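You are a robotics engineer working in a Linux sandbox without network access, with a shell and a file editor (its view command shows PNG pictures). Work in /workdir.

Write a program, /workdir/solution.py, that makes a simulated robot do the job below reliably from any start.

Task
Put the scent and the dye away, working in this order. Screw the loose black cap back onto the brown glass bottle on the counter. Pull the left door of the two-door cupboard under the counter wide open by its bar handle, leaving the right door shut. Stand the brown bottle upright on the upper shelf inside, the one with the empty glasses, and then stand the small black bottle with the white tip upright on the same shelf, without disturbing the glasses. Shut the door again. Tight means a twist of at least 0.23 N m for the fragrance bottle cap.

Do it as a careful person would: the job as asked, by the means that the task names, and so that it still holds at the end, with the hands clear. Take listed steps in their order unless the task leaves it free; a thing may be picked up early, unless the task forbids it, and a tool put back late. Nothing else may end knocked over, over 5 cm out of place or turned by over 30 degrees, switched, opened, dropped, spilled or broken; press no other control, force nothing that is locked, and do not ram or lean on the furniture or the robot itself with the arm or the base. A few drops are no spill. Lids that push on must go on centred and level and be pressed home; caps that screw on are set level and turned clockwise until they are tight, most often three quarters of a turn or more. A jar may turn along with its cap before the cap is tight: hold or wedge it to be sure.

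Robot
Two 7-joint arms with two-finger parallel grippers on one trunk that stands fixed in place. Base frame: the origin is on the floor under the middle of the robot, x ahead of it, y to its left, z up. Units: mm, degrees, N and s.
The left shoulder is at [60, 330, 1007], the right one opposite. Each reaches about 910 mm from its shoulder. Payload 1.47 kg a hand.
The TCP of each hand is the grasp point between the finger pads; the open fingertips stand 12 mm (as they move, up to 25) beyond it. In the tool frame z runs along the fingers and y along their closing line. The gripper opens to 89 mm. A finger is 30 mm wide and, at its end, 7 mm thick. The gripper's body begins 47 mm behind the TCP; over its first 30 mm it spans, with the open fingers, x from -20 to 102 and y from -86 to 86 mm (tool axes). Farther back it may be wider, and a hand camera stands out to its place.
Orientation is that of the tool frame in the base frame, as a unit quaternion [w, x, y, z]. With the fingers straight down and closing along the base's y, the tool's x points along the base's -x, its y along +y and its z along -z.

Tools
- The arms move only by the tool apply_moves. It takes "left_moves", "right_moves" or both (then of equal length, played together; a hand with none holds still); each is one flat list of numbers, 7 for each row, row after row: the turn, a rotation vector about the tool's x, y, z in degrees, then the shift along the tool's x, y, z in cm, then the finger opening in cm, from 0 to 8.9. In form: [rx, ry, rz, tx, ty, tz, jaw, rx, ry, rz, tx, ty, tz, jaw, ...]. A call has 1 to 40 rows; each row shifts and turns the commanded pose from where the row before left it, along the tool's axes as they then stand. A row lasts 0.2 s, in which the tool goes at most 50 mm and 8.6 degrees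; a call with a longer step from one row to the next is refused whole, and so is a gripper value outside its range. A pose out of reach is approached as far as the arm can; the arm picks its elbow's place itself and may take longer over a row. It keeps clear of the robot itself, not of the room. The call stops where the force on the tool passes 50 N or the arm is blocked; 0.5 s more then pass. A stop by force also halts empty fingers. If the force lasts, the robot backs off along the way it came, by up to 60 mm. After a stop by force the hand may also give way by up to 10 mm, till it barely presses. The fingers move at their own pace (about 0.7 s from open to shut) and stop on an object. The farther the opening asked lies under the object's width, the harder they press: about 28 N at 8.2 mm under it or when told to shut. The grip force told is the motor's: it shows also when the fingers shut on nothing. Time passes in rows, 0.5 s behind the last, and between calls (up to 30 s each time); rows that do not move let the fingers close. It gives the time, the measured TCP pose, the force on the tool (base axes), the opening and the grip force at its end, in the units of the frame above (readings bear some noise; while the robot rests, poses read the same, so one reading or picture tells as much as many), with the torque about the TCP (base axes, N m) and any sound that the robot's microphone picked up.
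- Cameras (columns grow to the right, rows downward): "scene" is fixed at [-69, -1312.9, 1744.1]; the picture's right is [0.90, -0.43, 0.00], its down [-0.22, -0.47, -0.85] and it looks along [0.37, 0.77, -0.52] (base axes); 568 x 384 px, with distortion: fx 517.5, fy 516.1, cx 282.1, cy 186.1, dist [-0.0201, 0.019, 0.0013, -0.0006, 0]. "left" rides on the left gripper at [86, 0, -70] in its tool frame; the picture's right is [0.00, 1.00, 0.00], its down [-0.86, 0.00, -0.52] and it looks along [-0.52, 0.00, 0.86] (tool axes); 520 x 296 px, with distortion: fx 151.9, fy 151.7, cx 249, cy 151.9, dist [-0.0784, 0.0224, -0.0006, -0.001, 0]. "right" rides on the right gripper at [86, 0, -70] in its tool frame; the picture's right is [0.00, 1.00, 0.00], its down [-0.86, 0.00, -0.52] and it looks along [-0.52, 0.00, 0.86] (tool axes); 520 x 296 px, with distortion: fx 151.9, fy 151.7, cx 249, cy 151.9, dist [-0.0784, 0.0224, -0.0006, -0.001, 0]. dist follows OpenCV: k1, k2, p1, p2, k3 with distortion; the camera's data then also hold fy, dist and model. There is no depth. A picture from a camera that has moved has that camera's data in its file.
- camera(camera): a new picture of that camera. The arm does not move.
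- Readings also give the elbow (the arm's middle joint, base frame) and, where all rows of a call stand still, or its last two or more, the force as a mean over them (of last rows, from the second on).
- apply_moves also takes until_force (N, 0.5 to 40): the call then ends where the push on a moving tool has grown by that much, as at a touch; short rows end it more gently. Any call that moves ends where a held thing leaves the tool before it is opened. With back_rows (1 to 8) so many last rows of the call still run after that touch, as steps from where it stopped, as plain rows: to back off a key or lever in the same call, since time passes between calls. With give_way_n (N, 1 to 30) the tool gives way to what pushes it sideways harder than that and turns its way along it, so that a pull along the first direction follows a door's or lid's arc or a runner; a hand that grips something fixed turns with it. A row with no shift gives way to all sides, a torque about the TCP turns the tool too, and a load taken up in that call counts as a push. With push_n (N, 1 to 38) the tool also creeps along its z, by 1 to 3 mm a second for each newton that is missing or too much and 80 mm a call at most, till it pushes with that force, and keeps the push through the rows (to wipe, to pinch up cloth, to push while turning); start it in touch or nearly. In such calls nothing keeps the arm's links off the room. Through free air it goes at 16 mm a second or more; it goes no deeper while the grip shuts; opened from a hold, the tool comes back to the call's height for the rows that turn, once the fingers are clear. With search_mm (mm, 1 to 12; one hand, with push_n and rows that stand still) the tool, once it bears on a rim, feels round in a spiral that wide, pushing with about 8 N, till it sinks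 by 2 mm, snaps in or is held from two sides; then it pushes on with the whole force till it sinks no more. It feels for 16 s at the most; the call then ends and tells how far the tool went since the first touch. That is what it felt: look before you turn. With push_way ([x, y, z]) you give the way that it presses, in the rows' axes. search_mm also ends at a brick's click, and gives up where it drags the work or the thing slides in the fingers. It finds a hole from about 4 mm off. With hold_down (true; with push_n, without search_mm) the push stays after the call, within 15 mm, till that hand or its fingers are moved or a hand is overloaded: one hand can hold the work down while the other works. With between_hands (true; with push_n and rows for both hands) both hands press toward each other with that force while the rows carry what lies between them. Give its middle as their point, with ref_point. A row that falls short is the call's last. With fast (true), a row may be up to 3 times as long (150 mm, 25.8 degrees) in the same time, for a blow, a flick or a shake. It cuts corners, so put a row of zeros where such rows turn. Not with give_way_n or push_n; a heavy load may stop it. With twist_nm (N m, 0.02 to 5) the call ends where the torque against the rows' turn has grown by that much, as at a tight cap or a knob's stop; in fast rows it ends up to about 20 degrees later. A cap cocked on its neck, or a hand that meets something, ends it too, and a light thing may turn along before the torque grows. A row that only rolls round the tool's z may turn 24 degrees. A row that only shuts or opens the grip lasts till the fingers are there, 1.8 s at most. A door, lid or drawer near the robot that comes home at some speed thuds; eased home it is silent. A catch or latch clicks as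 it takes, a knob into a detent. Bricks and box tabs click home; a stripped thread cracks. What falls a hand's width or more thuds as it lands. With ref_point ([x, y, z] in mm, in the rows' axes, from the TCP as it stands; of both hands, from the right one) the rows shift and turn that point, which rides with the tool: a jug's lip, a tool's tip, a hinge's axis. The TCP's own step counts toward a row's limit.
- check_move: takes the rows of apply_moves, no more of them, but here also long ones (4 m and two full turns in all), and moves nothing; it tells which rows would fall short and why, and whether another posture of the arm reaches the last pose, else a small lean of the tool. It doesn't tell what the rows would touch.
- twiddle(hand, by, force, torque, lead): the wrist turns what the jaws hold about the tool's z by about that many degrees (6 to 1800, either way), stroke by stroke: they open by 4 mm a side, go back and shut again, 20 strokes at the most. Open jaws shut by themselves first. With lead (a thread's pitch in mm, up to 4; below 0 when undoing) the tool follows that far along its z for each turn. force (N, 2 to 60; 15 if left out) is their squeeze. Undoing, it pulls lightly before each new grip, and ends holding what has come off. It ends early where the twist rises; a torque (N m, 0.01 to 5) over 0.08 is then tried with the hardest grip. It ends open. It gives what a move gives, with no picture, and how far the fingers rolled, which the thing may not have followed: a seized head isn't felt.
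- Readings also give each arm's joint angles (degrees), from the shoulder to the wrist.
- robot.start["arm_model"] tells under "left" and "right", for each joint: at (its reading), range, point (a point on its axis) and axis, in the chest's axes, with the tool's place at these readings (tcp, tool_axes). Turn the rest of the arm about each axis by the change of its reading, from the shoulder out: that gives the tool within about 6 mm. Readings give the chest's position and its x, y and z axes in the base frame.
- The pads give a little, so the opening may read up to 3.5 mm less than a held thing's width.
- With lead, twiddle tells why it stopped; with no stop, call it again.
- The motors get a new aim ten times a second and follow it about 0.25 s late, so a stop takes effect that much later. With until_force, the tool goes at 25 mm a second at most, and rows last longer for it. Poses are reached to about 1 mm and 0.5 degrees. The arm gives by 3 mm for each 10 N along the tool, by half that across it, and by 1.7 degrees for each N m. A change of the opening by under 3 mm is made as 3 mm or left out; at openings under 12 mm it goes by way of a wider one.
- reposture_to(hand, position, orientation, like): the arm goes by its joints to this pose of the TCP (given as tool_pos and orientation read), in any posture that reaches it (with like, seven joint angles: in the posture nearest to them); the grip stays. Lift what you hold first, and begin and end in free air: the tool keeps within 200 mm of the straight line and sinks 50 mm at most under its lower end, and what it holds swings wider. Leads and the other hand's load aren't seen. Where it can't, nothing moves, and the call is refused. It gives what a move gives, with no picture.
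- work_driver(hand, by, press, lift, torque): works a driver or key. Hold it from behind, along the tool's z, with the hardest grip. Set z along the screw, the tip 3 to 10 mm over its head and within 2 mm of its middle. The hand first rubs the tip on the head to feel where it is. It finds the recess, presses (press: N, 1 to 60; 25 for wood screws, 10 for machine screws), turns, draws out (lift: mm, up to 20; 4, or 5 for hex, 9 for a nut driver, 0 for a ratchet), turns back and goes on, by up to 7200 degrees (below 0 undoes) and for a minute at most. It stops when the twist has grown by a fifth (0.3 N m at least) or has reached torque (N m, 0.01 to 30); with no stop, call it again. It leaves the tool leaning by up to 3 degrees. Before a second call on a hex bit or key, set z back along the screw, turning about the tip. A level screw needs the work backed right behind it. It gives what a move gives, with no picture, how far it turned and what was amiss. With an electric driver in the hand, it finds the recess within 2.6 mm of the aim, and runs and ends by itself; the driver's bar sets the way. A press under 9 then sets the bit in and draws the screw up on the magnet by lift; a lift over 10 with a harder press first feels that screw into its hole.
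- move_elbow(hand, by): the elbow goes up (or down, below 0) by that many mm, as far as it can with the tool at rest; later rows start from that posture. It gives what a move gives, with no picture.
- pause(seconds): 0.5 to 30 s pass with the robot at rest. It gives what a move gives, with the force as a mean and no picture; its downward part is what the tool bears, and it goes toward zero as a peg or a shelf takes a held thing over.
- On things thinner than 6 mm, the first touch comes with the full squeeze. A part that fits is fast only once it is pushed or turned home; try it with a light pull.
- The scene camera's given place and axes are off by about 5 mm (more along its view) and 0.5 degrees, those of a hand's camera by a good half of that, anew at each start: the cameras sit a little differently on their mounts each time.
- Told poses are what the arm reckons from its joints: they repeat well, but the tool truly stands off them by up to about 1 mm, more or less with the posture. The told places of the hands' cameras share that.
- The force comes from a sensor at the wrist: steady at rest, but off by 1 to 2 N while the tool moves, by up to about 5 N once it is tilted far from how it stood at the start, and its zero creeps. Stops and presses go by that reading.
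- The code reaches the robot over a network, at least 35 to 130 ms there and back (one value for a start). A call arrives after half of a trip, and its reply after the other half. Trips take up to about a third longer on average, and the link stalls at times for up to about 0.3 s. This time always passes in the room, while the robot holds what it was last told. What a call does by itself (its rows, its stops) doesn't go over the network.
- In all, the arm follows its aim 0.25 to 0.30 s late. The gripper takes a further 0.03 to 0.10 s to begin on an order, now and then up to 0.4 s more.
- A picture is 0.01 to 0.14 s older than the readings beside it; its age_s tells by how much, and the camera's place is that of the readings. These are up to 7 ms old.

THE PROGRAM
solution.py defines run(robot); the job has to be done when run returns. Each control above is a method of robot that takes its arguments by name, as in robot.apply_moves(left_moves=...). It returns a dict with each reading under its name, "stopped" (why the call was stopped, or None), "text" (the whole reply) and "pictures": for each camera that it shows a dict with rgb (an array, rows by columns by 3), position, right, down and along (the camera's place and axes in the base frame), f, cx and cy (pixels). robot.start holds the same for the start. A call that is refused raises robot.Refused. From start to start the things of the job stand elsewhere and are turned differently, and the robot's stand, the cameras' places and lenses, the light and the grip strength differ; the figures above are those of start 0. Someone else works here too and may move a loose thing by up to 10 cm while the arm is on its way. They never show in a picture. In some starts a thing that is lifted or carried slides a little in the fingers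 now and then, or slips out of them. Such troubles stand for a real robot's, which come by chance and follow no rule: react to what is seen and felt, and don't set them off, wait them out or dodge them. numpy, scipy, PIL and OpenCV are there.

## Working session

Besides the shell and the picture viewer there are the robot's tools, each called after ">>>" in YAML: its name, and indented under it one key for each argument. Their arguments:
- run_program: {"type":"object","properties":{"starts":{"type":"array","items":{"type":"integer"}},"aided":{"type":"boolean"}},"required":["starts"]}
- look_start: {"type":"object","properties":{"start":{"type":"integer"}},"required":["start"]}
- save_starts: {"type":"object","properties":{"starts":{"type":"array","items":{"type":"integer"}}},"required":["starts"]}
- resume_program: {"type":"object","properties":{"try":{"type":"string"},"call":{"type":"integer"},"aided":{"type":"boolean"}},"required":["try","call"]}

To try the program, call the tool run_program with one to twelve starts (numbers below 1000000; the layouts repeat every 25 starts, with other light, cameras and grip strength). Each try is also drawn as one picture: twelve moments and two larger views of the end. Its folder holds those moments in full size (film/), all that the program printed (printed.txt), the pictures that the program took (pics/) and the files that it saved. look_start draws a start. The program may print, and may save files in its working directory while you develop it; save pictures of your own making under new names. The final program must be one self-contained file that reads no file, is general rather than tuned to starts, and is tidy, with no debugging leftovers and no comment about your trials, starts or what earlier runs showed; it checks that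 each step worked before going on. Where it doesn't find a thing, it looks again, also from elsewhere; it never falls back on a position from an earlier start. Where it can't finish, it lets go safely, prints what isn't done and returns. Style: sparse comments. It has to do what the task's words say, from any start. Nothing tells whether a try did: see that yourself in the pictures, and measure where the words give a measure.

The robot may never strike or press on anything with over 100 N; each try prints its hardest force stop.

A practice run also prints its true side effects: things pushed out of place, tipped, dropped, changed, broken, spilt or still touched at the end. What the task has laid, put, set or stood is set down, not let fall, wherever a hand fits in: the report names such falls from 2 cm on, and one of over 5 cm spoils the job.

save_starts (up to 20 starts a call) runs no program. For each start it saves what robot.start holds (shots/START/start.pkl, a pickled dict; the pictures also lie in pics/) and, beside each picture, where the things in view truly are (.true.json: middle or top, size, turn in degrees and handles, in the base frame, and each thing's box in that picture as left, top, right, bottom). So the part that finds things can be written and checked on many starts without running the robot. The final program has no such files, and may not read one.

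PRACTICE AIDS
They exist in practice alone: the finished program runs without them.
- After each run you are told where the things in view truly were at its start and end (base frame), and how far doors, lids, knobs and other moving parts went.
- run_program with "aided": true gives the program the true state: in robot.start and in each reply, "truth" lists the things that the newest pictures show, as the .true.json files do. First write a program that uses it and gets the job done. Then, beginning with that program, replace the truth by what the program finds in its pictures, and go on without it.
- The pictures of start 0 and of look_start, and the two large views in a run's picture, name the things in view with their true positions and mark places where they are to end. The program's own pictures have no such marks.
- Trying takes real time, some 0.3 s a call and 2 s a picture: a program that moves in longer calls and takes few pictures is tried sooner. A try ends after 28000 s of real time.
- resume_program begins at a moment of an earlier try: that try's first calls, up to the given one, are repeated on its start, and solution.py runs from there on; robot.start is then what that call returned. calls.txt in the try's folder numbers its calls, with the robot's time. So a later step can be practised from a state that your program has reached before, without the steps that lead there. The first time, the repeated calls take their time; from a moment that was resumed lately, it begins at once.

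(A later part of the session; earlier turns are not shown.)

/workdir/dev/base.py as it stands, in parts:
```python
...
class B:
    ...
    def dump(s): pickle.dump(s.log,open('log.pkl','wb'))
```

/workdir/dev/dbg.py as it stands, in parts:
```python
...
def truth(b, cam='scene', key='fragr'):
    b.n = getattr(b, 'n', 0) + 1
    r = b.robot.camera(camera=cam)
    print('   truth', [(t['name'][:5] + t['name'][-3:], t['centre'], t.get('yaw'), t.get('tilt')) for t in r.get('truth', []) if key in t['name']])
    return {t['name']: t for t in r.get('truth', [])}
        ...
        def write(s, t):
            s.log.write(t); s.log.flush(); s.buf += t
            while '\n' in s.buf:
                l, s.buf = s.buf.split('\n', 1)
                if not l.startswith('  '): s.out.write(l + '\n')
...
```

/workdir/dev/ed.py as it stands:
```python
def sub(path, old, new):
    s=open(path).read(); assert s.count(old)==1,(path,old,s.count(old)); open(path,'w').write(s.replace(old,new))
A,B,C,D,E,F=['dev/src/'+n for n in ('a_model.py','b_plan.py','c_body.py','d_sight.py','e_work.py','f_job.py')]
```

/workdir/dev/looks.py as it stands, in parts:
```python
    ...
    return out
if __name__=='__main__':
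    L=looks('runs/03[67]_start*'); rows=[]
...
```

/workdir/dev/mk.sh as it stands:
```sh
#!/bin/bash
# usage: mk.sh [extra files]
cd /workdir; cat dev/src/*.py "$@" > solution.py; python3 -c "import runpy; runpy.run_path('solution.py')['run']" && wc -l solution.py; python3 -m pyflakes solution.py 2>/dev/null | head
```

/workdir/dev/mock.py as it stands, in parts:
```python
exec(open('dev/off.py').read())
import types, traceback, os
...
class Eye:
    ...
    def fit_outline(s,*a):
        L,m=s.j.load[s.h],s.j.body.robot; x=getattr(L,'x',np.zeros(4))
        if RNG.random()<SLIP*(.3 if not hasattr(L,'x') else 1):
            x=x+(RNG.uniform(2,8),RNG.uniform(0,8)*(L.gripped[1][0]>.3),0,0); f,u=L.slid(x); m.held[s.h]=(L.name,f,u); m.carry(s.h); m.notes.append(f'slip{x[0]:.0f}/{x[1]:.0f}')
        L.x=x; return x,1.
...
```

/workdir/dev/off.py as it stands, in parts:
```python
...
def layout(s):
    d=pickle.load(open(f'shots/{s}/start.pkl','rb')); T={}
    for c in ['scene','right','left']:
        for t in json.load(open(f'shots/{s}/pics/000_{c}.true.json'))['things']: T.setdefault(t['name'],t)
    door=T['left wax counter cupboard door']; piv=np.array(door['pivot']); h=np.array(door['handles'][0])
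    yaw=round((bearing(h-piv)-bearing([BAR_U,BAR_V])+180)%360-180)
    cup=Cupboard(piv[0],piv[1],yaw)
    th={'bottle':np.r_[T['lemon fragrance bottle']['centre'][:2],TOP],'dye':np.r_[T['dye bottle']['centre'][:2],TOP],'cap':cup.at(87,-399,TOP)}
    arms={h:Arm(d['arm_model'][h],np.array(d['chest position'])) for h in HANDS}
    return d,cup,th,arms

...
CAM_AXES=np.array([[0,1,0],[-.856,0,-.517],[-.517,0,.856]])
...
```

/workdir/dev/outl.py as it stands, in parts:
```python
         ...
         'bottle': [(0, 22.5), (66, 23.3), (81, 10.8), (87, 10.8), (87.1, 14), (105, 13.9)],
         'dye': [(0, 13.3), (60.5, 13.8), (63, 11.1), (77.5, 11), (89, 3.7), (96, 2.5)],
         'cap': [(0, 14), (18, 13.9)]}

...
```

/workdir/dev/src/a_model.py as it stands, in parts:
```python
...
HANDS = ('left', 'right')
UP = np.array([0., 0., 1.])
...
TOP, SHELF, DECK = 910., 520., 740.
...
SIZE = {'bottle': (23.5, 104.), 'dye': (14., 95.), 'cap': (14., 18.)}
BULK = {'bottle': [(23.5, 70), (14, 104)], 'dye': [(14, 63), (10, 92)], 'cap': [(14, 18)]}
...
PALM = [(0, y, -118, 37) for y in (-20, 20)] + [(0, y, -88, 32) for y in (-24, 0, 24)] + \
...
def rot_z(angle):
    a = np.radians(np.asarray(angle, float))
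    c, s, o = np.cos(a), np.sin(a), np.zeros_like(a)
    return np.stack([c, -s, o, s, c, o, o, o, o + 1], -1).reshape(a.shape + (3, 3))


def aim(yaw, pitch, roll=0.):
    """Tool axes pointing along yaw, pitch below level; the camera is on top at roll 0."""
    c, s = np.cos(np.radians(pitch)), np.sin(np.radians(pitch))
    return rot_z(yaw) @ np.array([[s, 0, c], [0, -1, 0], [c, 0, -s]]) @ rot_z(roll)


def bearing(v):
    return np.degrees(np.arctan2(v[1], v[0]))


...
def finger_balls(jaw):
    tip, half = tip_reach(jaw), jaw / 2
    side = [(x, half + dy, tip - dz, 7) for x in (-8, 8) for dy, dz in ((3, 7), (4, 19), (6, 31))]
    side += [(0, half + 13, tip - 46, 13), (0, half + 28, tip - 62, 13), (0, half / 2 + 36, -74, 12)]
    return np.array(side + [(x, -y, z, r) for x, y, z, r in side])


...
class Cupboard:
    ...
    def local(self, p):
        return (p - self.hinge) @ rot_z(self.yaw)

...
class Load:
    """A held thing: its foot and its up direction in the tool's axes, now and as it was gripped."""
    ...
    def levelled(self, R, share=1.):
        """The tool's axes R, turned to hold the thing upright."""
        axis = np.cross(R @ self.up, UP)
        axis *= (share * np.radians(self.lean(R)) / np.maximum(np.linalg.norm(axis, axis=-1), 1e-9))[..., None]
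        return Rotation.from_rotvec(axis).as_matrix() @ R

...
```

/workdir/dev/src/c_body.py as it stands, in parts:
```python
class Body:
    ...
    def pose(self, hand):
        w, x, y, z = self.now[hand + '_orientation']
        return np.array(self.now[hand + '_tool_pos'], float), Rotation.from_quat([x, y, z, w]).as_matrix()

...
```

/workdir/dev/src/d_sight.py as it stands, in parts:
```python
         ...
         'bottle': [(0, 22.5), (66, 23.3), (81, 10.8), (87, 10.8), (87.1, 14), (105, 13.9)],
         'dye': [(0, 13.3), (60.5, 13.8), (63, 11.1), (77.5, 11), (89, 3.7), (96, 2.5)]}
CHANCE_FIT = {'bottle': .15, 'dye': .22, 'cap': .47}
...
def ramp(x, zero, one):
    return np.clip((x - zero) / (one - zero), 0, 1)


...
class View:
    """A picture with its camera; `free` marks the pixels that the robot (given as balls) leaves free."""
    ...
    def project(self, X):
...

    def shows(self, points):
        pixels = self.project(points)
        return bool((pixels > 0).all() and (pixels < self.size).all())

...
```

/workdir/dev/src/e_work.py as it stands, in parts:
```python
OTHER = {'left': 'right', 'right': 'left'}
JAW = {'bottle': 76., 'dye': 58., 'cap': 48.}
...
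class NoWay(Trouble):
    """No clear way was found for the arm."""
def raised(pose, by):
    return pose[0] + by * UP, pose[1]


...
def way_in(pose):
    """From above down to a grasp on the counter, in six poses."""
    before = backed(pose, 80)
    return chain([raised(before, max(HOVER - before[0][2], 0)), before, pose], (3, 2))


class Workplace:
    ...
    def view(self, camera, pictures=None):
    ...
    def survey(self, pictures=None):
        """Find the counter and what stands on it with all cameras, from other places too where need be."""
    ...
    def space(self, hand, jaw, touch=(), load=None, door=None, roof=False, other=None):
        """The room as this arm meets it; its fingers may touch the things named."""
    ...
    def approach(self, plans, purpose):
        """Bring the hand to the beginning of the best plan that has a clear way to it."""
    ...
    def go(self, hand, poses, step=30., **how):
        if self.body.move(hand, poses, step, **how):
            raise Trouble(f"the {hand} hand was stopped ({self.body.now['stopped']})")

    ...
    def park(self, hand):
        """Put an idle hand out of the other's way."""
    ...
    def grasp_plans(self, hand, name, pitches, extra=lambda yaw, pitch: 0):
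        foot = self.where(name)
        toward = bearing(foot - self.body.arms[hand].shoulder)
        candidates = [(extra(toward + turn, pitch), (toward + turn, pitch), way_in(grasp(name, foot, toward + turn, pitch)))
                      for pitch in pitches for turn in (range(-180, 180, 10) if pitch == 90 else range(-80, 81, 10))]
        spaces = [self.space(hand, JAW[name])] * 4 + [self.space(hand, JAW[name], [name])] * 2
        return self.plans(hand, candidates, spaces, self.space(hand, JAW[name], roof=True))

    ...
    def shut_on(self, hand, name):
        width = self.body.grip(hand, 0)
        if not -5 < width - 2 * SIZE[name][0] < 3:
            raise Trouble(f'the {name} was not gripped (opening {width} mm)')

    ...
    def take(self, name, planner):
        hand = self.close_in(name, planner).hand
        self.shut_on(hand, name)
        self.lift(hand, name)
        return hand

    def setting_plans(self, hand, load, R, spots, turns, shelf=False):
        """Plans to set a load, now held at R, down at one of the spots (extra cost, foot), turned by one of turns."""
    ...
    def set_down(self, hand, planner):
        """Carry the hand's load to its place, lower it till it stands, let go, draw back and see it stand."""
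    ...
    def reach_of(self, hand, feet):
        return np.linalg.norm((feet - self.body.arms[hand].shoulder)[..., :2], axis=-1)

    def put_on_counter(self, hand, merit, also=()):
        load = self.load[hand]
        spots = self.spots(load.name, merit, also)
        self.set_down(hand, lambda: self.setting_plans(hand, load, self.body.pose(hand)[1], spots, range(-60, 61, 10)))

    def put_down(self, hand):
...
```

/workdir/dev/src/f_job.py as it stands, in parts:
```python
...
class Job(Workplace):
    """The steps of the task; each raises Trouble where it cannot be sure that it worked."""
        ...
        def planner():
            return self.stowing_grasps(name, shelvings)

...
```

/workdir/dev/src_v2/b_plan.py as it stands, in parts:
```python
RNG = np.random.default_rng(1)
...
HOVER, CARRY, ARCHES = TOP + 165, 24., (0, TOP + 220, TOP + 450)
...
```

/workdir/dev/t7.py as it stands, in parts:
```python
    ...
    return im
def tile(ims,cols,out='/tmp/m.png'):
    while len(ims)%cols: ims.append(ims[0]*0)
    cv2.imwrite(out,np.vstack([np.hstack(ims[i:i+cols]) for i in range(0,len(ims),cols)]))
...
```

```bash
cd /workdir; python3 - <<'EOF'
exec(open('dev/ed.py').read())
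sub(D,"""(89, 3.7), (96, 2.5)]}""","""(89, 3.7), (96, 2.5)],
         'cap': [(0, 14), (18, 14)]}""")
sub(D,"""    def shows(self, points):""",'''    def find_lying(self, name, shape, place, play):
        """The middle and the up direction of a thing that lies within play of the place, and how clearly it is seen."""
        radius, height = SIZE[name]

        def poses(x):
            ups = rot_z(x[:, 2])[..., 0]
            return place + x * (1, 1, 0) + radius * UP - height / 2 * ups, ups

        best, share = self.fit_outline(shape, poses, (-play, -play, -200), (play, play, 200), 2500)
        (foot,), (up,) = poses(best[None])
        return foot + height / 2 * up, up, share

    def shows(self, points):''')
sub(E,"""    def put_on_counter(self, hand, merit, also=()):
        load = self.load[hand]
        spots = self.spots(load.name, merit, also)
        self.set_down(hand, lambda: self.setting_plans(hand, load, self.body.pose(hand)[1], spots, range(-60, 61, 10)))
""","""    def put_on_counter(self, hand, merit, also=(), turns=range(-60, 61, 10)):
        load, R = self.load[hand], self.body.pose(hand)[1]
        spots = self.spots(load.name, merit, also)
        self.set_down(hand, lambda: self.setting_plans(hand, load, R, spots, turns))
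""")
open(E,'a').write('''
    def by_either_hand(self, place, name, planner):
        """Approach by the plans of the nearer hand, or else of the other."""
        for hand in sorted(HANDS, key=lambda hand: self.reach_of(hand, place)):
            self.park(OTHER[hand])
            plans = planner(hand)
            if plans:
                self.body.jaw[hand] = JAW[name]
                return self.approach(plans, f'to the {name}')
        raise NoWay(f'no way was found to the {name}')

    def tipping_plans(self, hand, name, middle, up):
        """Plans to grip a fallen thing for a quarter turn about the closing line; the tag is the side that comes up."""
        if name != 'cap':
            grips = [(abs(pitch - 114) / 15, bearing(up), pitch) for pitch in range(84, 135, 10)]
        elif abs(up[2]) > .5:
            grips = [(0, yaw, 118) for yaw in range(0, 360, 15)]
        else:
            grips = [(turn / 30, bearing(up) + turn, pitch) for turn in (0, 180) for pitch in (28, 118)]
        candidates = []
        for extra, yaw, pitch in grips:
            R = aim(yaw + 180 * (pitch < 45), pitch)
            p = middle + R @ {'cap': (4, 0, -26), 'dye': (0, 0, -13), 'bottle': (0, 0, -2)}[name] - 8 * up * (name != 'cap')
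            candidates.append((extra, rot_z(yaw)[:, 0], way_in((p, R))))
        return self.plans(hand, candidates, [self.space(hand, JAW[name])] * 6, self.space(hand, JAW[name], roof=True))

    def tip(self, name, middle, up):
        """Give a fallen thing a quarter turn and set it down; gives its new up direction."""
        plan = self.by_either_hand(middle, name, lambda hand: self.tipping_plans(hand, name, middle, up))
        hand, rising = plan.hand, plan.tag
        self.go(hand, plan.path[3::2], 22)
        self.shut_on(hand, name)
        p, R = self.body.pose(hand)
        foot = middle - rising * (SIZE[name][0] if abs(up[2]) > .5 else SIZE[name][1] / 2)
        load = self.load[hand] = Load(name, R.T @ (foot - p) * (1, 0, 1), R.T @ rising)
        self.go(hand, [raised((p, R), CARRY + 20 * (name != 'cap'))], 12)
        up, outward = R.T @ up, (middle - self.body.arms[hand].shoulder) / self.reach_of(hand, middle) * (1, 1, 0)
        level = load.levelled(self.body.pose(hand)[1])
        turns = [turn for turn in range(-180, 180, 15) if rot_z(turn) @ level @ up @ outward < .3]
        self.put_on_counter(hand, lambda feet: np.linalg.norm(feet - middle, axis=-1) / 400
                            + 3 * ramp(self.reach_of(hand, feet), 540, 680), turns=turns)
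        return self.body.pose(hand)[1] @ up
''')
EOF
cat > dev/x_tip.py <<'EOF'

def run(robot):
    job = Job(robot); job.survey(robot.start['pictures']); b = job.body
    data = []
    def shots(name, place, up):
        job.things[name] = np.r_[place[:2], TOP]
        hand = min(HANDS, key=lambda h: job.reach_of(h, place))
        for pitch in (90, 90, 62):
            y0 = RNG.uniform(0, 360)
            plan = job.by_either_hand(place, name, lambda h: job.grasp_plans(h, name, (pitch,), lambda yaw, p: 1.5 * (p == 90) * np.cos(np.radians(yaw - y0))) or job.grasp_plans(h, name, (50,)))
            r = robot.camera(camera=plan.hand); v = job.view(plan.hand, r['pictures'])
            t = [t for t in r['truth'] if t['name'] == {'cap': 'fragrance bottle cap', 'dye': 'dye bottle'}[name]]
            data.append(dict(name=name, pic=r['pictures'][plan.hand], jaw=JAW[name], truth=t, up=up, cup=(*job.cupboard.hinge[:2], job.cupboard.yaw)))
            pickle.dump(data, open('lies.pkl', 'wb'))
        print('state', name, t and (t[0]['centre'], t[0].get('tilt'), t[0].get('yaw')), up)
        job.things.pop(name)
        return v, np.array(t[0]['centre'], float)
    up = UP; place = job.things['cap']
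    for k in range(4):
        v, c = shots('cap', place, up)
        want = up if k != 1 else -up
        new = job.tip('cap', c, want); up = new if k != 1 else -new
        place = job.things['cap']
    shots('cap', place, up); job.things['cap'] = place
    job.park('left'); job.park('right')
    hand = min(HANDS, key=lambda h: job.reach_of(h, job.things['dye']))
    job.take('dye', lambda: job.grasp_plans(hand, 'dye', (28,)))
    p, R = b.pose(hand); real = job.load[hand]
    fake = -rot_z(bearing(R[:, 2]))[:, 0]
    mid = p + R @ (real.foot + 47 * real.up)
    job.load[hand] = Load('cap', R.T @ (mid - 27 * fake - p), R.T @ fake)
    job.go(hand, [raised((p, R), 30)])
    keep = job.things['cap']; job.things['cap2'] = keep; SIZE['cap2'], BULK['cap2'] = SIZE['cap'], BULK['cap']
    job.put_on_counter(hand, lambda feet: 3 * ramp(job.reach_of(hand, feet), 540, 680) + 3 * ramp(job.cupboard.local(feet)[:, 0], 80, 20), turns=range(-180, 180, 20))
    place = job.things['cap']; job.things['cap'] = job.things.pop('cap2'); up = b.pose(hand)[1] @ real.up
    v, c = shots('dye', place, up)
    m, u, share = v.find_lying('dye', 'dye', np.r_[place[:2], TOP], 30); print('lying', m, u, share, c)
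    job.tip('dye', m, u)
    truth(b, hand, 'dye')
EOF
dev/mk.sh dev/dbg.py dev/x_tip.py
```

```text
2019 solution.py
```

>>> run_program:
  starts: [2,14]
  aided: true

```text
start 2: the program crashed; ended at 149 s after 64 calls; force stops 0; side effects: none; picture: runs/039_start2/film.png
truly, at the start (base frame, mm): lemon fragrance bottle middle [565.0, 49.0, 960.0], turned 38.0 degrees; left wax counter cupboard door middle [582.0, 36.0, 510.0], turned to 0.0 degrees (shut 0.0, open 94.0); dye bottle middle [717.0, 80.0, 954.0], turned -90.0 degrees; fragrance bottle cap middle [660.0, -170.0, 919.0], turned -90.0 degrees
truly, at the end (base frame, mm): lemon fragrance bottle middle [565.0, 49.0, 960.0], turned 38.0 degrees; left wax counter cupboard door middle [582.0, 36.0, 510.0], turned to 0.0 degrees (shut 0.0, open 94.0); dye bottle middle [717.0, 80.0, 954.0], turned -90.0 degrees; fragrance bottle cap middle [598.0, -230.0, 919.0], turned 178.0 degrees; dropper cap middle [717.0, 80.0, 989.0], turned -90.0 degrees; decoration mould middle [950.0, -274.0, 921.0], turned -78.0 degrees
truly, parts that move: left wax counter cupboard door turns from 0 (shut) to 94 (open) degrees: 0 at the start, 0 to 0 on the way, 0 at the end; right wax counter cupboard door turns from 0 (shut) to 94 (open) degrees: 0 at the start, 0 to 0 on the way, 0 at the end
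.04, -0.01, -0.01] w47.5/0 
  > right to the cap n257 cost 0.8 lead True tag [-71.  62.] q [ 16.  12.  11.  89. -30.  85. 103.] dev 0.6
state cap ([593.0, -245.0, 924.0], 90, -120.0) [-0.9  0.5  0. ]
   #48 t140.9 apply_ r12  p[513.1, -199.4, 1074.3] F[0.0, 0.4, 0.0] T[-0.01, 0.02, -0.07] w47.5/0 
  > right to the cap n57 cost 1.2 lead True tag [-1.  0.  0.] q [ 19. -20.  14. 137. -69.  52. 105.] dev 0.3
   #49 t143.3 apply_ r9  p[574.4, -233.6, 940.4] F[0.0, 0.5, 0.0] T[-0.02, -0.01, -0.06] w47.5/0 
   #50 t144.5 apply_ r1  p[574.3, -234.2, 939.5] F[-0.2, 0.5, -0.1] T[-0.02, -0.03, -0.05] w27.2/28 
   #51 t145.7 apply_ r3  p[574.0, -234.4, 964.1] F[-0.2, 0.2, 0.0] T[0.0, -0.02, -0.02] w27.2/28 
   #52 t149.5 apply_ r28  p[576.3, -240.5, 965.3] F[-0.2, 0.2, 0.2] T[0.02, 0.0, -0.01] w0.0/22 stopped in row 10 (right hand): the held thing left the tool; the comm
Traceback (most recent call last):
  File "solution.py", line 2002, in run
    new = job.tip('cap', c, want); up = new if k != 1 else -new
  File "solution.py", line 1415, in tip
    self.put_on_counter(hand, lambda feet: np.linalg.norm(feet - middle, axis=-1) / 400
    ~~~~~~~~~~~~~~~~~~~^^^^^^^^^^^^^^^^^^^^^^^^^^^^^^^^^^^^^^^^^^^^^^^^^^^^^^^^^^^^^^^^
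  File "solution.py", line 1332, in put_on_counter
    self.set_down(hand, lambda: self.setting_plans(hand, load, R, spots, turns))
    ~~~~~~~~~~~~~^^^^^^^^^^^^^^^^^^^^^^^^^^^^^^^^^^^^^^^^^^^^^^^^^^^^^^^^^^^^^^^
  File "solution.py", line 1268, in set_down
    plan = self.approach(planner(), f'to set the {load.name} down')
  File "solution.py", line 1945, in _approach2
    p = _approach(self, plans, purpose)
  File "solution.py", line 1119, in approach
    self.go(plan.hand, thinned([self.body.pose(plan.hand)] + plan.lead), 45)
    ~~~~~~~^^^^^^^^^^^^^^^^^^^^^^^^^^^^^^^^^^^^^^^^^^^^^^^^^^^^^^^^^^^^^^^^^
  File "solution.py", line 1141, in go
    raise Trouble(f"the {hand} hand was stopped ({self.body.now['stopped']})")
<run_path>.Trouble: the right hand was stopped (stopped in row 10 (right hand): the held thing left the tool; the commanded pose is now the measured one)

start 14: the program ran to its end; ended at 249 s after 118 calls; force stops 0; side effects: none; picture: runs/039_start14/film.png
truly, at the start (base frame, mm): lemon fragrance bottle middle [909.0, 134.0, 960.0], turned 141.0 degrees; left wax counter cupboard door middle [632.0, -14.0, 510.0], turned to 0.0 degrees (shut 0.0, open 94.0); dye bottle middle [710.0, 130.0, 954.0], turned -90.0 degrees
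truly, at the end (base frame, mm): lemon fragrance bottle middle [909.0, 134.0, 960.0], turned 141.0 degrees; left wax counter cupboard door middle [632.0, -14.0, 510.0], turned to 0.0 degrees (shut 0.0, open 94.0); dye bottle middle [646.0, 328.0, 954.0], turned -60.0 degrees; dropper cap middle [646.0, 328.0, 989.0], turned -60.0 degrees; soy wax slab middle [903.0, 456.0, 964.0], turned -93.0 degrees; soy wax slab middle [903.0, 456.0, 928.0], turned -82.0 degrees; top wax counter drawer middle [831.0, 424.0, 779.0], slid to 0.0 (shut 0.0, open 475.0)
truly, parts that move: left wax counter cupboard door turns from 0 (shut) to 94 (open) degrees: 0 at the start, 0 to 0 on the way, 0 at the end; right wax counter cupboard door turns from 0 (shut) to 94 (open) degrees: 0 at the start, 0 to 0 on the way, 0 at the end; top wax counter drawer slides from 0 (shut) to 475 (open) mm: 0 at the start, 0 to 0 on the way, 0 at the end; second wax counter drawer slides from 0 (shut) to 475 (open) mm: 0 at the start, 0 to 0 on the way, 0 at the end
ply_ l3  p[694.8, 308.0, 1001.2] F[0.3, 0.4, 0.6] T[-0.1, 0.06, -0.01] w47.6/0 
   #84 t214.1 apply_ l3  p[691.8, 303.8, 1074.2] F[0.3, 0.4, -0.3] T[-0.04, 0.05, 0.0] w47.6/0 
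   #85 t220.0 apply_ l20  p[672.7, 368.9, 1075.4] F[-1.6, 0.6, -1.1] T[-0.18, -0.23, 0.08] w57.5/0 
  > left to the dye n255 cost 1.4 lead True tag [-50.  50.] q [ 34.  21. -61.  93.  60.  73. -90.] dev 2.0
   #86 t222.7 apply_ l1  p[672.6, 368.9, 1075.1] F[-1.8, 0.6, -1.2] T[-0.19, -0.26, 0.1] w57.5/0 
  > left to the dye n256 cost 1.2 lead True tag [-50.  50.] q [ 33.  21. -59.  93.  59.  72. -90.] dev 0.3
   #87 t224.6 apply_ l2  p[681.0, 358.7, 1074.2] F[-1.3, 0.2, -1.0] T[-0.1, -0.22, 0.07] w57.5/0 
  > left to the dye n257 cost 0.9 lead True tag [-50.  62.] q [ 33.  27. -60.  83.  51.  78. -81.] dev 1.5
state dye ([704.0, 336.0, 923.0], 92, 146.0) [-0.5 -0.9  0. ]
   fit dye [  -2.4    3.6 -117.4] 0.59
lying [702.9 333.2 924. ] [-0.5 -0.9  0. ] 0.5905749630791716 [704. 336. 923.]
   #88 t229.3 apply_ l14  p[689.0, 306.2, 1075.8] F[0.4, 0.0, 0.3] T[-0.03, 0.08, 0.02] w57.5/0 
  > left to the dye n106 cost 1.2 lead True tag [-0. -1.  0.] q [  50.   38.  -64.   72.   14.   76. -123.] dev 1.3
   #89 t231.4 apply_ l8  p[704.4, 336.1, 935.7] F[0.5, 0.4, -0.1] T[-0.07, 0.07, 0.01] w57.5/0 
   #90 t233.2 apply_ l1  p[705.0, 335.6, 938.9] F[-0.2, -0.2, 4.9] T[-0.11, -0.03, 0.0] w26.9/26 
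   #91 t234.6 apply_ l4  p[704.2, 336.2, 980.7] F[0.3, 0.1, -0.1] T[-0.02, 0.04, 0.0] w26.9/26 
   #92 t241.7 apply_ l24  p[634.2, 338.4, 977.9] F[-2.7, 1.9, -1.5] T[-0.28, -0.26, 0.05] w26.9/26 
  > left to set the dye down n280 cost 2.1 lead True tag [645. 328. 910.] q [  31.   10.  -49.  125.   96.   57. -126.] dev 2.2
    true l B[909, 134, 960]/0 D[645, 327, 978]/2
   fit dye [ 1.9 -4.3  0.3  1.7] 0.3
   #94 t244.4 apply_ l11 {'until_force': 4.0} p[634.4, 338.4, 954.8] F[-2.9, 2.3, -0.5] T[-0.26, -0.24, 0.06] w26.9/26 stopped in row 8 (left hand): the force on the tool changed by as much
    true l B[909, 134, 960]/0 D[646, 327, 955]/2
   fit dye [ 0.2 -4.3 -0.  -0.6] 0.26
   #96 t246.2 apply_ l1  p[634.4, 338.4, 954.8] F[-2.8, 2.1, -0.8] T[-0.24, -0.21, 0.06] w58.1/0 
   #97 t247.4 apply_ l3  p[586.9, 380.5, 982.5] F[-2.8, 2.2, -1.2] T[-0.27, -0.25, 0.04] w58.1/0 
    true l B[909, 134, 960]/0 D[646, 328, 954]/0
   fit dye [ 3.3 -2.1 -1.3] 0.45
   #99 t249.3 apply_ l4  p[580.8, 388.6, 1075.6] F[-2.6, 1.9, -1.5] T[-0.3, -0.27, 0.05] w58.1/0 
   truth [('dye btle', [646.0, 328.0, 954.0], -60.0, 0)]
```

```bash
cd /workdir; for s in 2 14; do echo == $s; grep -A7 "^state cap" runs/039_start$s/log.txt | grep "state\|/2\|Trouble" | cut -c1-130; done; cat > /tmp/t6.py <<'EOF'
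import sys
exec(open('dev/off.py').read())
def dview(d):
    P=d['pic']; A=np.array([P['right'],P['down'],P['along']]); R=A.T@CAM_AXES; p=np.array(P['position'])-R@(86,0,-70)
    own=np.vstack([np.array(PALM)+(0,0,0,3),finger_balls(d['jaw']),[(0,y,-64,24) for y in range(-40,41,10)]])
    return View(P,np.c_[p+own[:,:3]@R.T,own[:,3]])
DATA=[d for f in sorted(glob.glob('runs/0*/lies.pkl')) for d in pickle.load(open(f,'rb')) if d['truth']]
if __name__=='__main__':
  tiles=[]
  for d in DATA:
    v=dview(d); c=np.array(d['truth'][0]['centre']); x,y=v.project(c).astype(int); k=20 if d['name']=='cap' else 40
    im=np.pad(v.rgb,((60,60),(60,60),(0,0)))[y+60-k:y+60+k,x+60-k:x+60+k]
    im=cv2.resize(255*(im/255)**.55,(160,160),interpolation=cv2.INTER_CUBIC).clip(0,255).astype(np.uint8)
    face=d['up']@(v.at-c)/np.linalg.norm(v.at-c)
    cv2.putText(im,f"{d['truth'][0]['tilt']} {face:.2f}",(3,15),0,.5,(255,0,0),1); tiles.append(im)
  while len(tiles)%9: tiles.append(0*tiles[0])
  Image.fromarray(np.vstack([np.hstack(tiles[i:i+9]) for i in range(0,len(tiles),9)])).save('/tmp/m.png')
EOF
python3 /tmp/t6.py
```

```text
== 2
== 14grep: runs/039_start2/log.txt: No such file or directory
grep: runs/039_start14/log.txt: No such file or directory
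```

View /tmp/m.png

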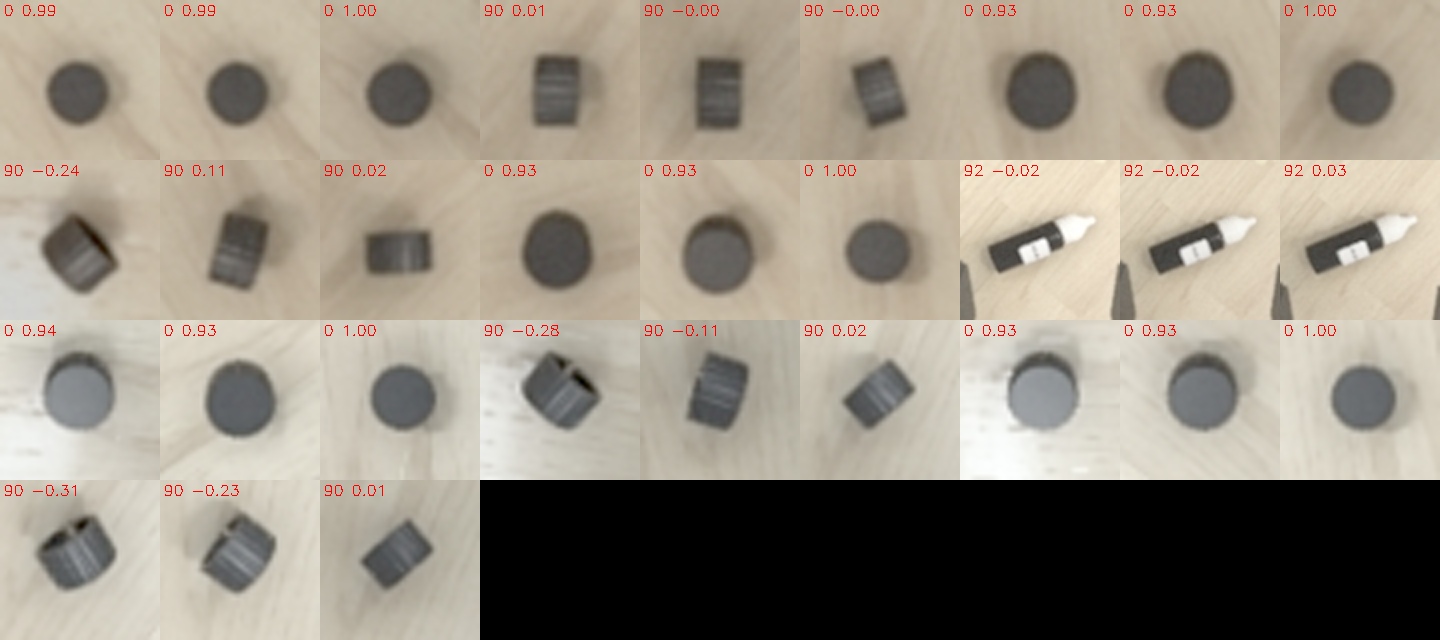

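```bash
cd /workdir; for s in 2 14; do echo == $s; grep -A13 "^state cap" runs/039_start$s/printed.txt | grep "state\|w2[5-9]\|w0\|Trouble\|tag \[-\?[01]\.\|set the" | cut -c1-130; done
```

```text
== 2
state cap ([660.0, -170.0, 919.0], 0, -90.0) [0. 0. 1.]
  > right to the cap n244 cost 1.1 lead True tag [-1.  1.  0.] q [  46.   16.  -21.   86.  -22.   71. -103.] dev 1.5
   #7 t30.0 apply_ r1  p[648.6, -159.1, 940.1] F[-0.2, 0.1, -0.4] T[-0.03, -0.05, 0.01] w27.2/28 
   #8 t31.2 apply_ r3  p[648.1, -158.3, 963.6] F[-0.3, -0.1, -0.6] T[0.0, -0.06, 0.02] w27.2/28 
   #9 t39.1 apply_ r30  p[573.3, -233.1, 964.1] F[-0.7, 0.5, -0.2] T[-0.02, -0.07, -0.02] w27.2/28 
  > right to set the cap down n298 cost 1.7 lead True tag [ 592. -245.  910.] q [ 59.  -2. -34. 136. -92.  47. 126.] dev 6.5
   #10 t41.4 apply_ r12 {'until_force': 4.0} p[572.9, -234.0, 939.5] F[0.0, 0.1, 0.4] T[0.0, -0.05, 0.0] w27.2/28 stopped in row 9
state cap ([592.0, -245.0, 924.0], 90, 60.0) [-0.9  0.5  0. ]
  > right to the cap n45 cost 8.0 lead False tag [-1.  0.  0.] q [  49.  -11.  -25.  117.  -32.   59. -113.] dev 2.1
   #26 t79.5 apply_ r1  p[577.6, -236.3, 945.4] F[-0.1, 0.1, -0.2] T[-0.01, -0.03, 0.0] w27.2/28 
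   #27 t80.6 apply_ r3  p[578.1, -236.3, 969.2] F[-0.2, 0.2, -0.4] T[-0.04, -0.05, 0.0] w27.2/28 
   #28 t87.7 apply_ r26  p[576.6, -260.4, 959.8] F[-0.2, 0.3, 0.3] T[-0.08, 0.02, -0.03] w27.2/28 
state cap ([592.0, -243.0, 919.0], 0, 1.0) [ 0. -0.  1.]
  > right to the cap n251 cost 1.0 lead True tag [-1.  1.  0.] q [   7.   -3.   17.  109.  -28.   67. -101.] dev 0.4
   #38 t112.2 apply_ r1  p[581.1, -232.2, 939.6] F[-0.2, 0.0, 0.0] T[0.01, -0.03, 0.01] w27.5/28 
   #39 t113.4 apply_ r3  p[581.0, -232.0, 964.3] F[-0.3, 0.2, -0.2] T[-0.03, -0.05, 0.0] w27.5/28 
   #40 t121.9 apply_ r30  p[575.0, -233.8, 962.9] F[-0.4, 0.4, -0.1] T[-0.01, -0.04, -0.03] w27.5/28 
  > right to set the cap down n304 cost 1.5 lead True tag [ 592. -245.  910.] q [ -3.  -2.  27. 136. -91.  45. 126.] dev 1.6
   #41 t124.2 apply_ r11 {'until_force': 4.0} p[574.3, -233.9, 938.9] F[-0.1, 0.2, 0.6] T[0.0, -0.03, -0.02] w27.5/28 stopped in r
state cap ([593.0, -245.0, 924.0], 90, -120.0) [-0.9  0.5  0. ]
  > right to the cap n57 cost 1.2 lead True tag [-1.  0.  0.] q [ 19. -20.  14. 137. -69.  52. 105.] dev 0.3
   #50 t144.5 apply_ r1  p[574.3, -234.2, 939.5] F[-0.2, 0.5, -0.1] T[-0.02, -0.03, -0.05] w27.2/28 
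   #51 t145.7 apply_ r3  p[574.0, -234.4, 964.1] F[-0.2, 0.2, 0.0] T[0.0, -0.02, -0.02] w27.2/28 
   #52 t149.5 apply_ r28  p[576.3, -240.5, 965.3] F[-0.2, 0.2, 0.2] T[0.02, 0.0, -0.01] w0.0/22 stopped in row 10 (right hand): th
== 14
state cap ([710.0, -220.0, 919.0], 0, -90.0) [0. 0. 1.]
  > right to the cap n236 cost 1.1 lead True tag [-1.  1.  0.] q [  50.   24.  -37.   80.  -11.   68. -115.] dev 0.9
   #7 t21.7 apply_ r1  p[699.8, -207.9, 940.1] F[-0.9, -1.2, 0.9] T[0.18, -0.09, 0.11] w27.2/26 
   #8 t22.9 apply_ r3  p[699.4, -208.1, 964.4] F[-0.7, -0.9, 0.7] T[0.16, -0.06, 0.07] w27.2/26 
   #9 t30.4 apply_ r26  p[629.4, -322.3, 963.1] F[0.9, -2.1, 1.6] T[0.04, 0.26, 0.31] w27.2/27 
  > right to set the cap down n301 cost 2.7 lead True tag [ 647. -312.  910.] q [  19.    3.  -26.  130.  106.   34. -127.] dev 2.
   #10 t32.7 apply_ r11 {'until_force': 4.0} p[628.7, -322.1, 939.8] F[0.5, -2.5, 1.9] T[0.08, 0.2, 0.33] w27.2/26 stopped in row 
state cap ([647.0, -311.0, 924.0], 90, 120.0) [-0.9 -0.5  0. ]
  > right to the cap n57 cost 7.6 lead True tag [-1. -1.  0.] q [ 72. -74. -74. 138. -70.  27.   3.] dev 1.9
   #19 t63.0 apply_ r1  p[628.3, -321.9, 939.7] F[0.5, -2.2, 2.0] T[0.02, 0.27, 0.29] w27.2/26 
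   #20 t64.2 apply_ r3  p[628.5, -321.8, 963.8] F[0.8, -1.9, 1.4] T[0.04, 0.22, 0.27] w27.2/26 
   #21 t71.5 apply_ r28  p[618.5, -304.4, 964.7] F[-0.9, -1.3, 0.6] T[0.19, -0.08, 0.12] w27.2/26 
  > right to set the cap down n329 cost 2.3 lead True tag [ 632. -312.  910.] q [111. -49. -84. 116. -79.  72. -97.] dev 0.2
   #22 t73.9 apply_ r12 {'until_force': 4.0} p[618.5, -303.7, 940.7] F[-0.5, -1.1, 1.6] T[0.19, 0.02, 0.1] w27.2/26 stopped in row
state cap ([632.0, -311.0, 919.0], 0, -74.0) [ 0. -0.  1.]
  > right to the cap n243 cost 1.1 lead True tag [-0. -1.  0.] q [112. -70. -70.  84. -49.  92. 133.] dev 0.5
   #41 t109.9 apply_ r1  p[628.1, -325.4, 940.6] F[0.7, -0.4, 0.2] T[0.04, 0.09, 0.07] w28.6/26 
   #42 t111.1 apply_ r3  p[627.8, -326.0, 964.8] F[0.9, -0.3, 0.2] T[0.03, 0.13, 0.08] w28.6/26 
   #43 t117.6 apply_ r24  p[616.5, -296.5, 962.0] F[-1.5, -2.5, 2.8] T[0.44, 0.16, 0.38] w28.6/25 
  > right to set the cap down n302 cost 2.3 lead True tag [ 632. -312.  910.] q [ 126.  -41.  -92.  126. -106.   89.  121.] dev 0.
   #44 t119.8 apply_ r11 {'until_force': 4.0} p[617.3, -295.9, 938.7] F[-0.8, -2.8, 3.9] T[0.42, 0.18, 0.33] w28.6/26 stopped in r
state cap ([634.0, -309.0, 924.0], 90, 45.0) [-0.7  0.7  0. ]
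  > right to the cap n61 cost 1.0 lead True tag [-1.  1.  0.] q [121. -34. -72. 122. -92.  97. 114.] dev 0.5
   #53 t144.1 apply_ r1  p[619.3, -293.3, 939.9] F[-1.4, -1.9, 3.1] T[0.4, 0.17, 0.32] w27.5/26 
   #54 t145.3 apply_ r3  p[619.7, -293.6, 964.2] F[-1.2, -2.1, 3.0] T[0.43, 0.2, 0.31] w27.5/26 
   #55 t152.8 apply_ r24  p[628.0, -326.6, 964.9] F[0.7, -0.5, -0.1] T[0.07, 0.1, 0.07] w27.5/26 
  > right to set the cap down n289 cost 2.3 lead True tag [ 632. -312.  910.] q [110. -75. -80.  98. -54.  77. 135.] dev 0.6
   #56 t155.1 apply_ r12 {'until_force': 4.0} p[628.7, -326.6, 940.9] F[0.4, -0.4, 1.1] T[0.02, 0.08, 0.05] w27.5/26 stopped in ro
state cap ([633.0, -311.0, 919.0], 0, -63.0) [-0. -0.  1.]
   #75 t198.4 apply_ l1  p[711.0, 130.7, 947.8] F[-2.6, 1.7, -1.4] T[-0.3, -0.24, 0.16] w25.8/26 
```

```bash
cd /workdir; ls; ls dev dev/src; wc -l dev/src/*.py; cat dev/mk.sh
```

```text
__pycache__
dev
pics
runs
shots
solution.py
start0
dev:
a.png
b.png
base.py
cam.py
crop.py
dbg.py
e1.py
e10.py
e11.py
e12.py
e13.py
e14.py
e15.py
e2.py
e3.py
e4.py
e5.py
e6.py
e7.py
e8.py
e9.py
ed.py
kin.py
kin0.py
list.py
looks.py
m0.png
m1.png
m2.png
mk.sh
mock.py
mont.py
moves.py
moves2.py
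ns.py
off.py
outl.py
ov.py
spheres.py
src
src_v1
src_v2
summ.py
t.py
t10.py
t11.py
t12.py
t13.py
t2.py
t3.py
t4.py
t5.py
t6.py
t7.py
t8.py
t9.py
x_self.py
x_tip.py

dev/src:
a_model.py
b_plan.py
c_body.py
d_sight.py
e_work.py
f_job.py
  318 dev/src/a_model.py
  174 dev/src/b_plan.py
   99 dev/src/c_body.py
  369 dev/src/d_sight.py
  457 dev/src/e_work.py
  484 dev/src/f_job.py
 1901 total
#!/bin/bash
# usage: mk.sh [extra files]
cd /workdir; cat dev/src/*.py "$@" > solution.py; python3 -c "import runpy; runpy.run_path('solution.py')['run']" && wc -l solution.py; python3 -m pyflakes solution.py 2>/dev/null | head
```

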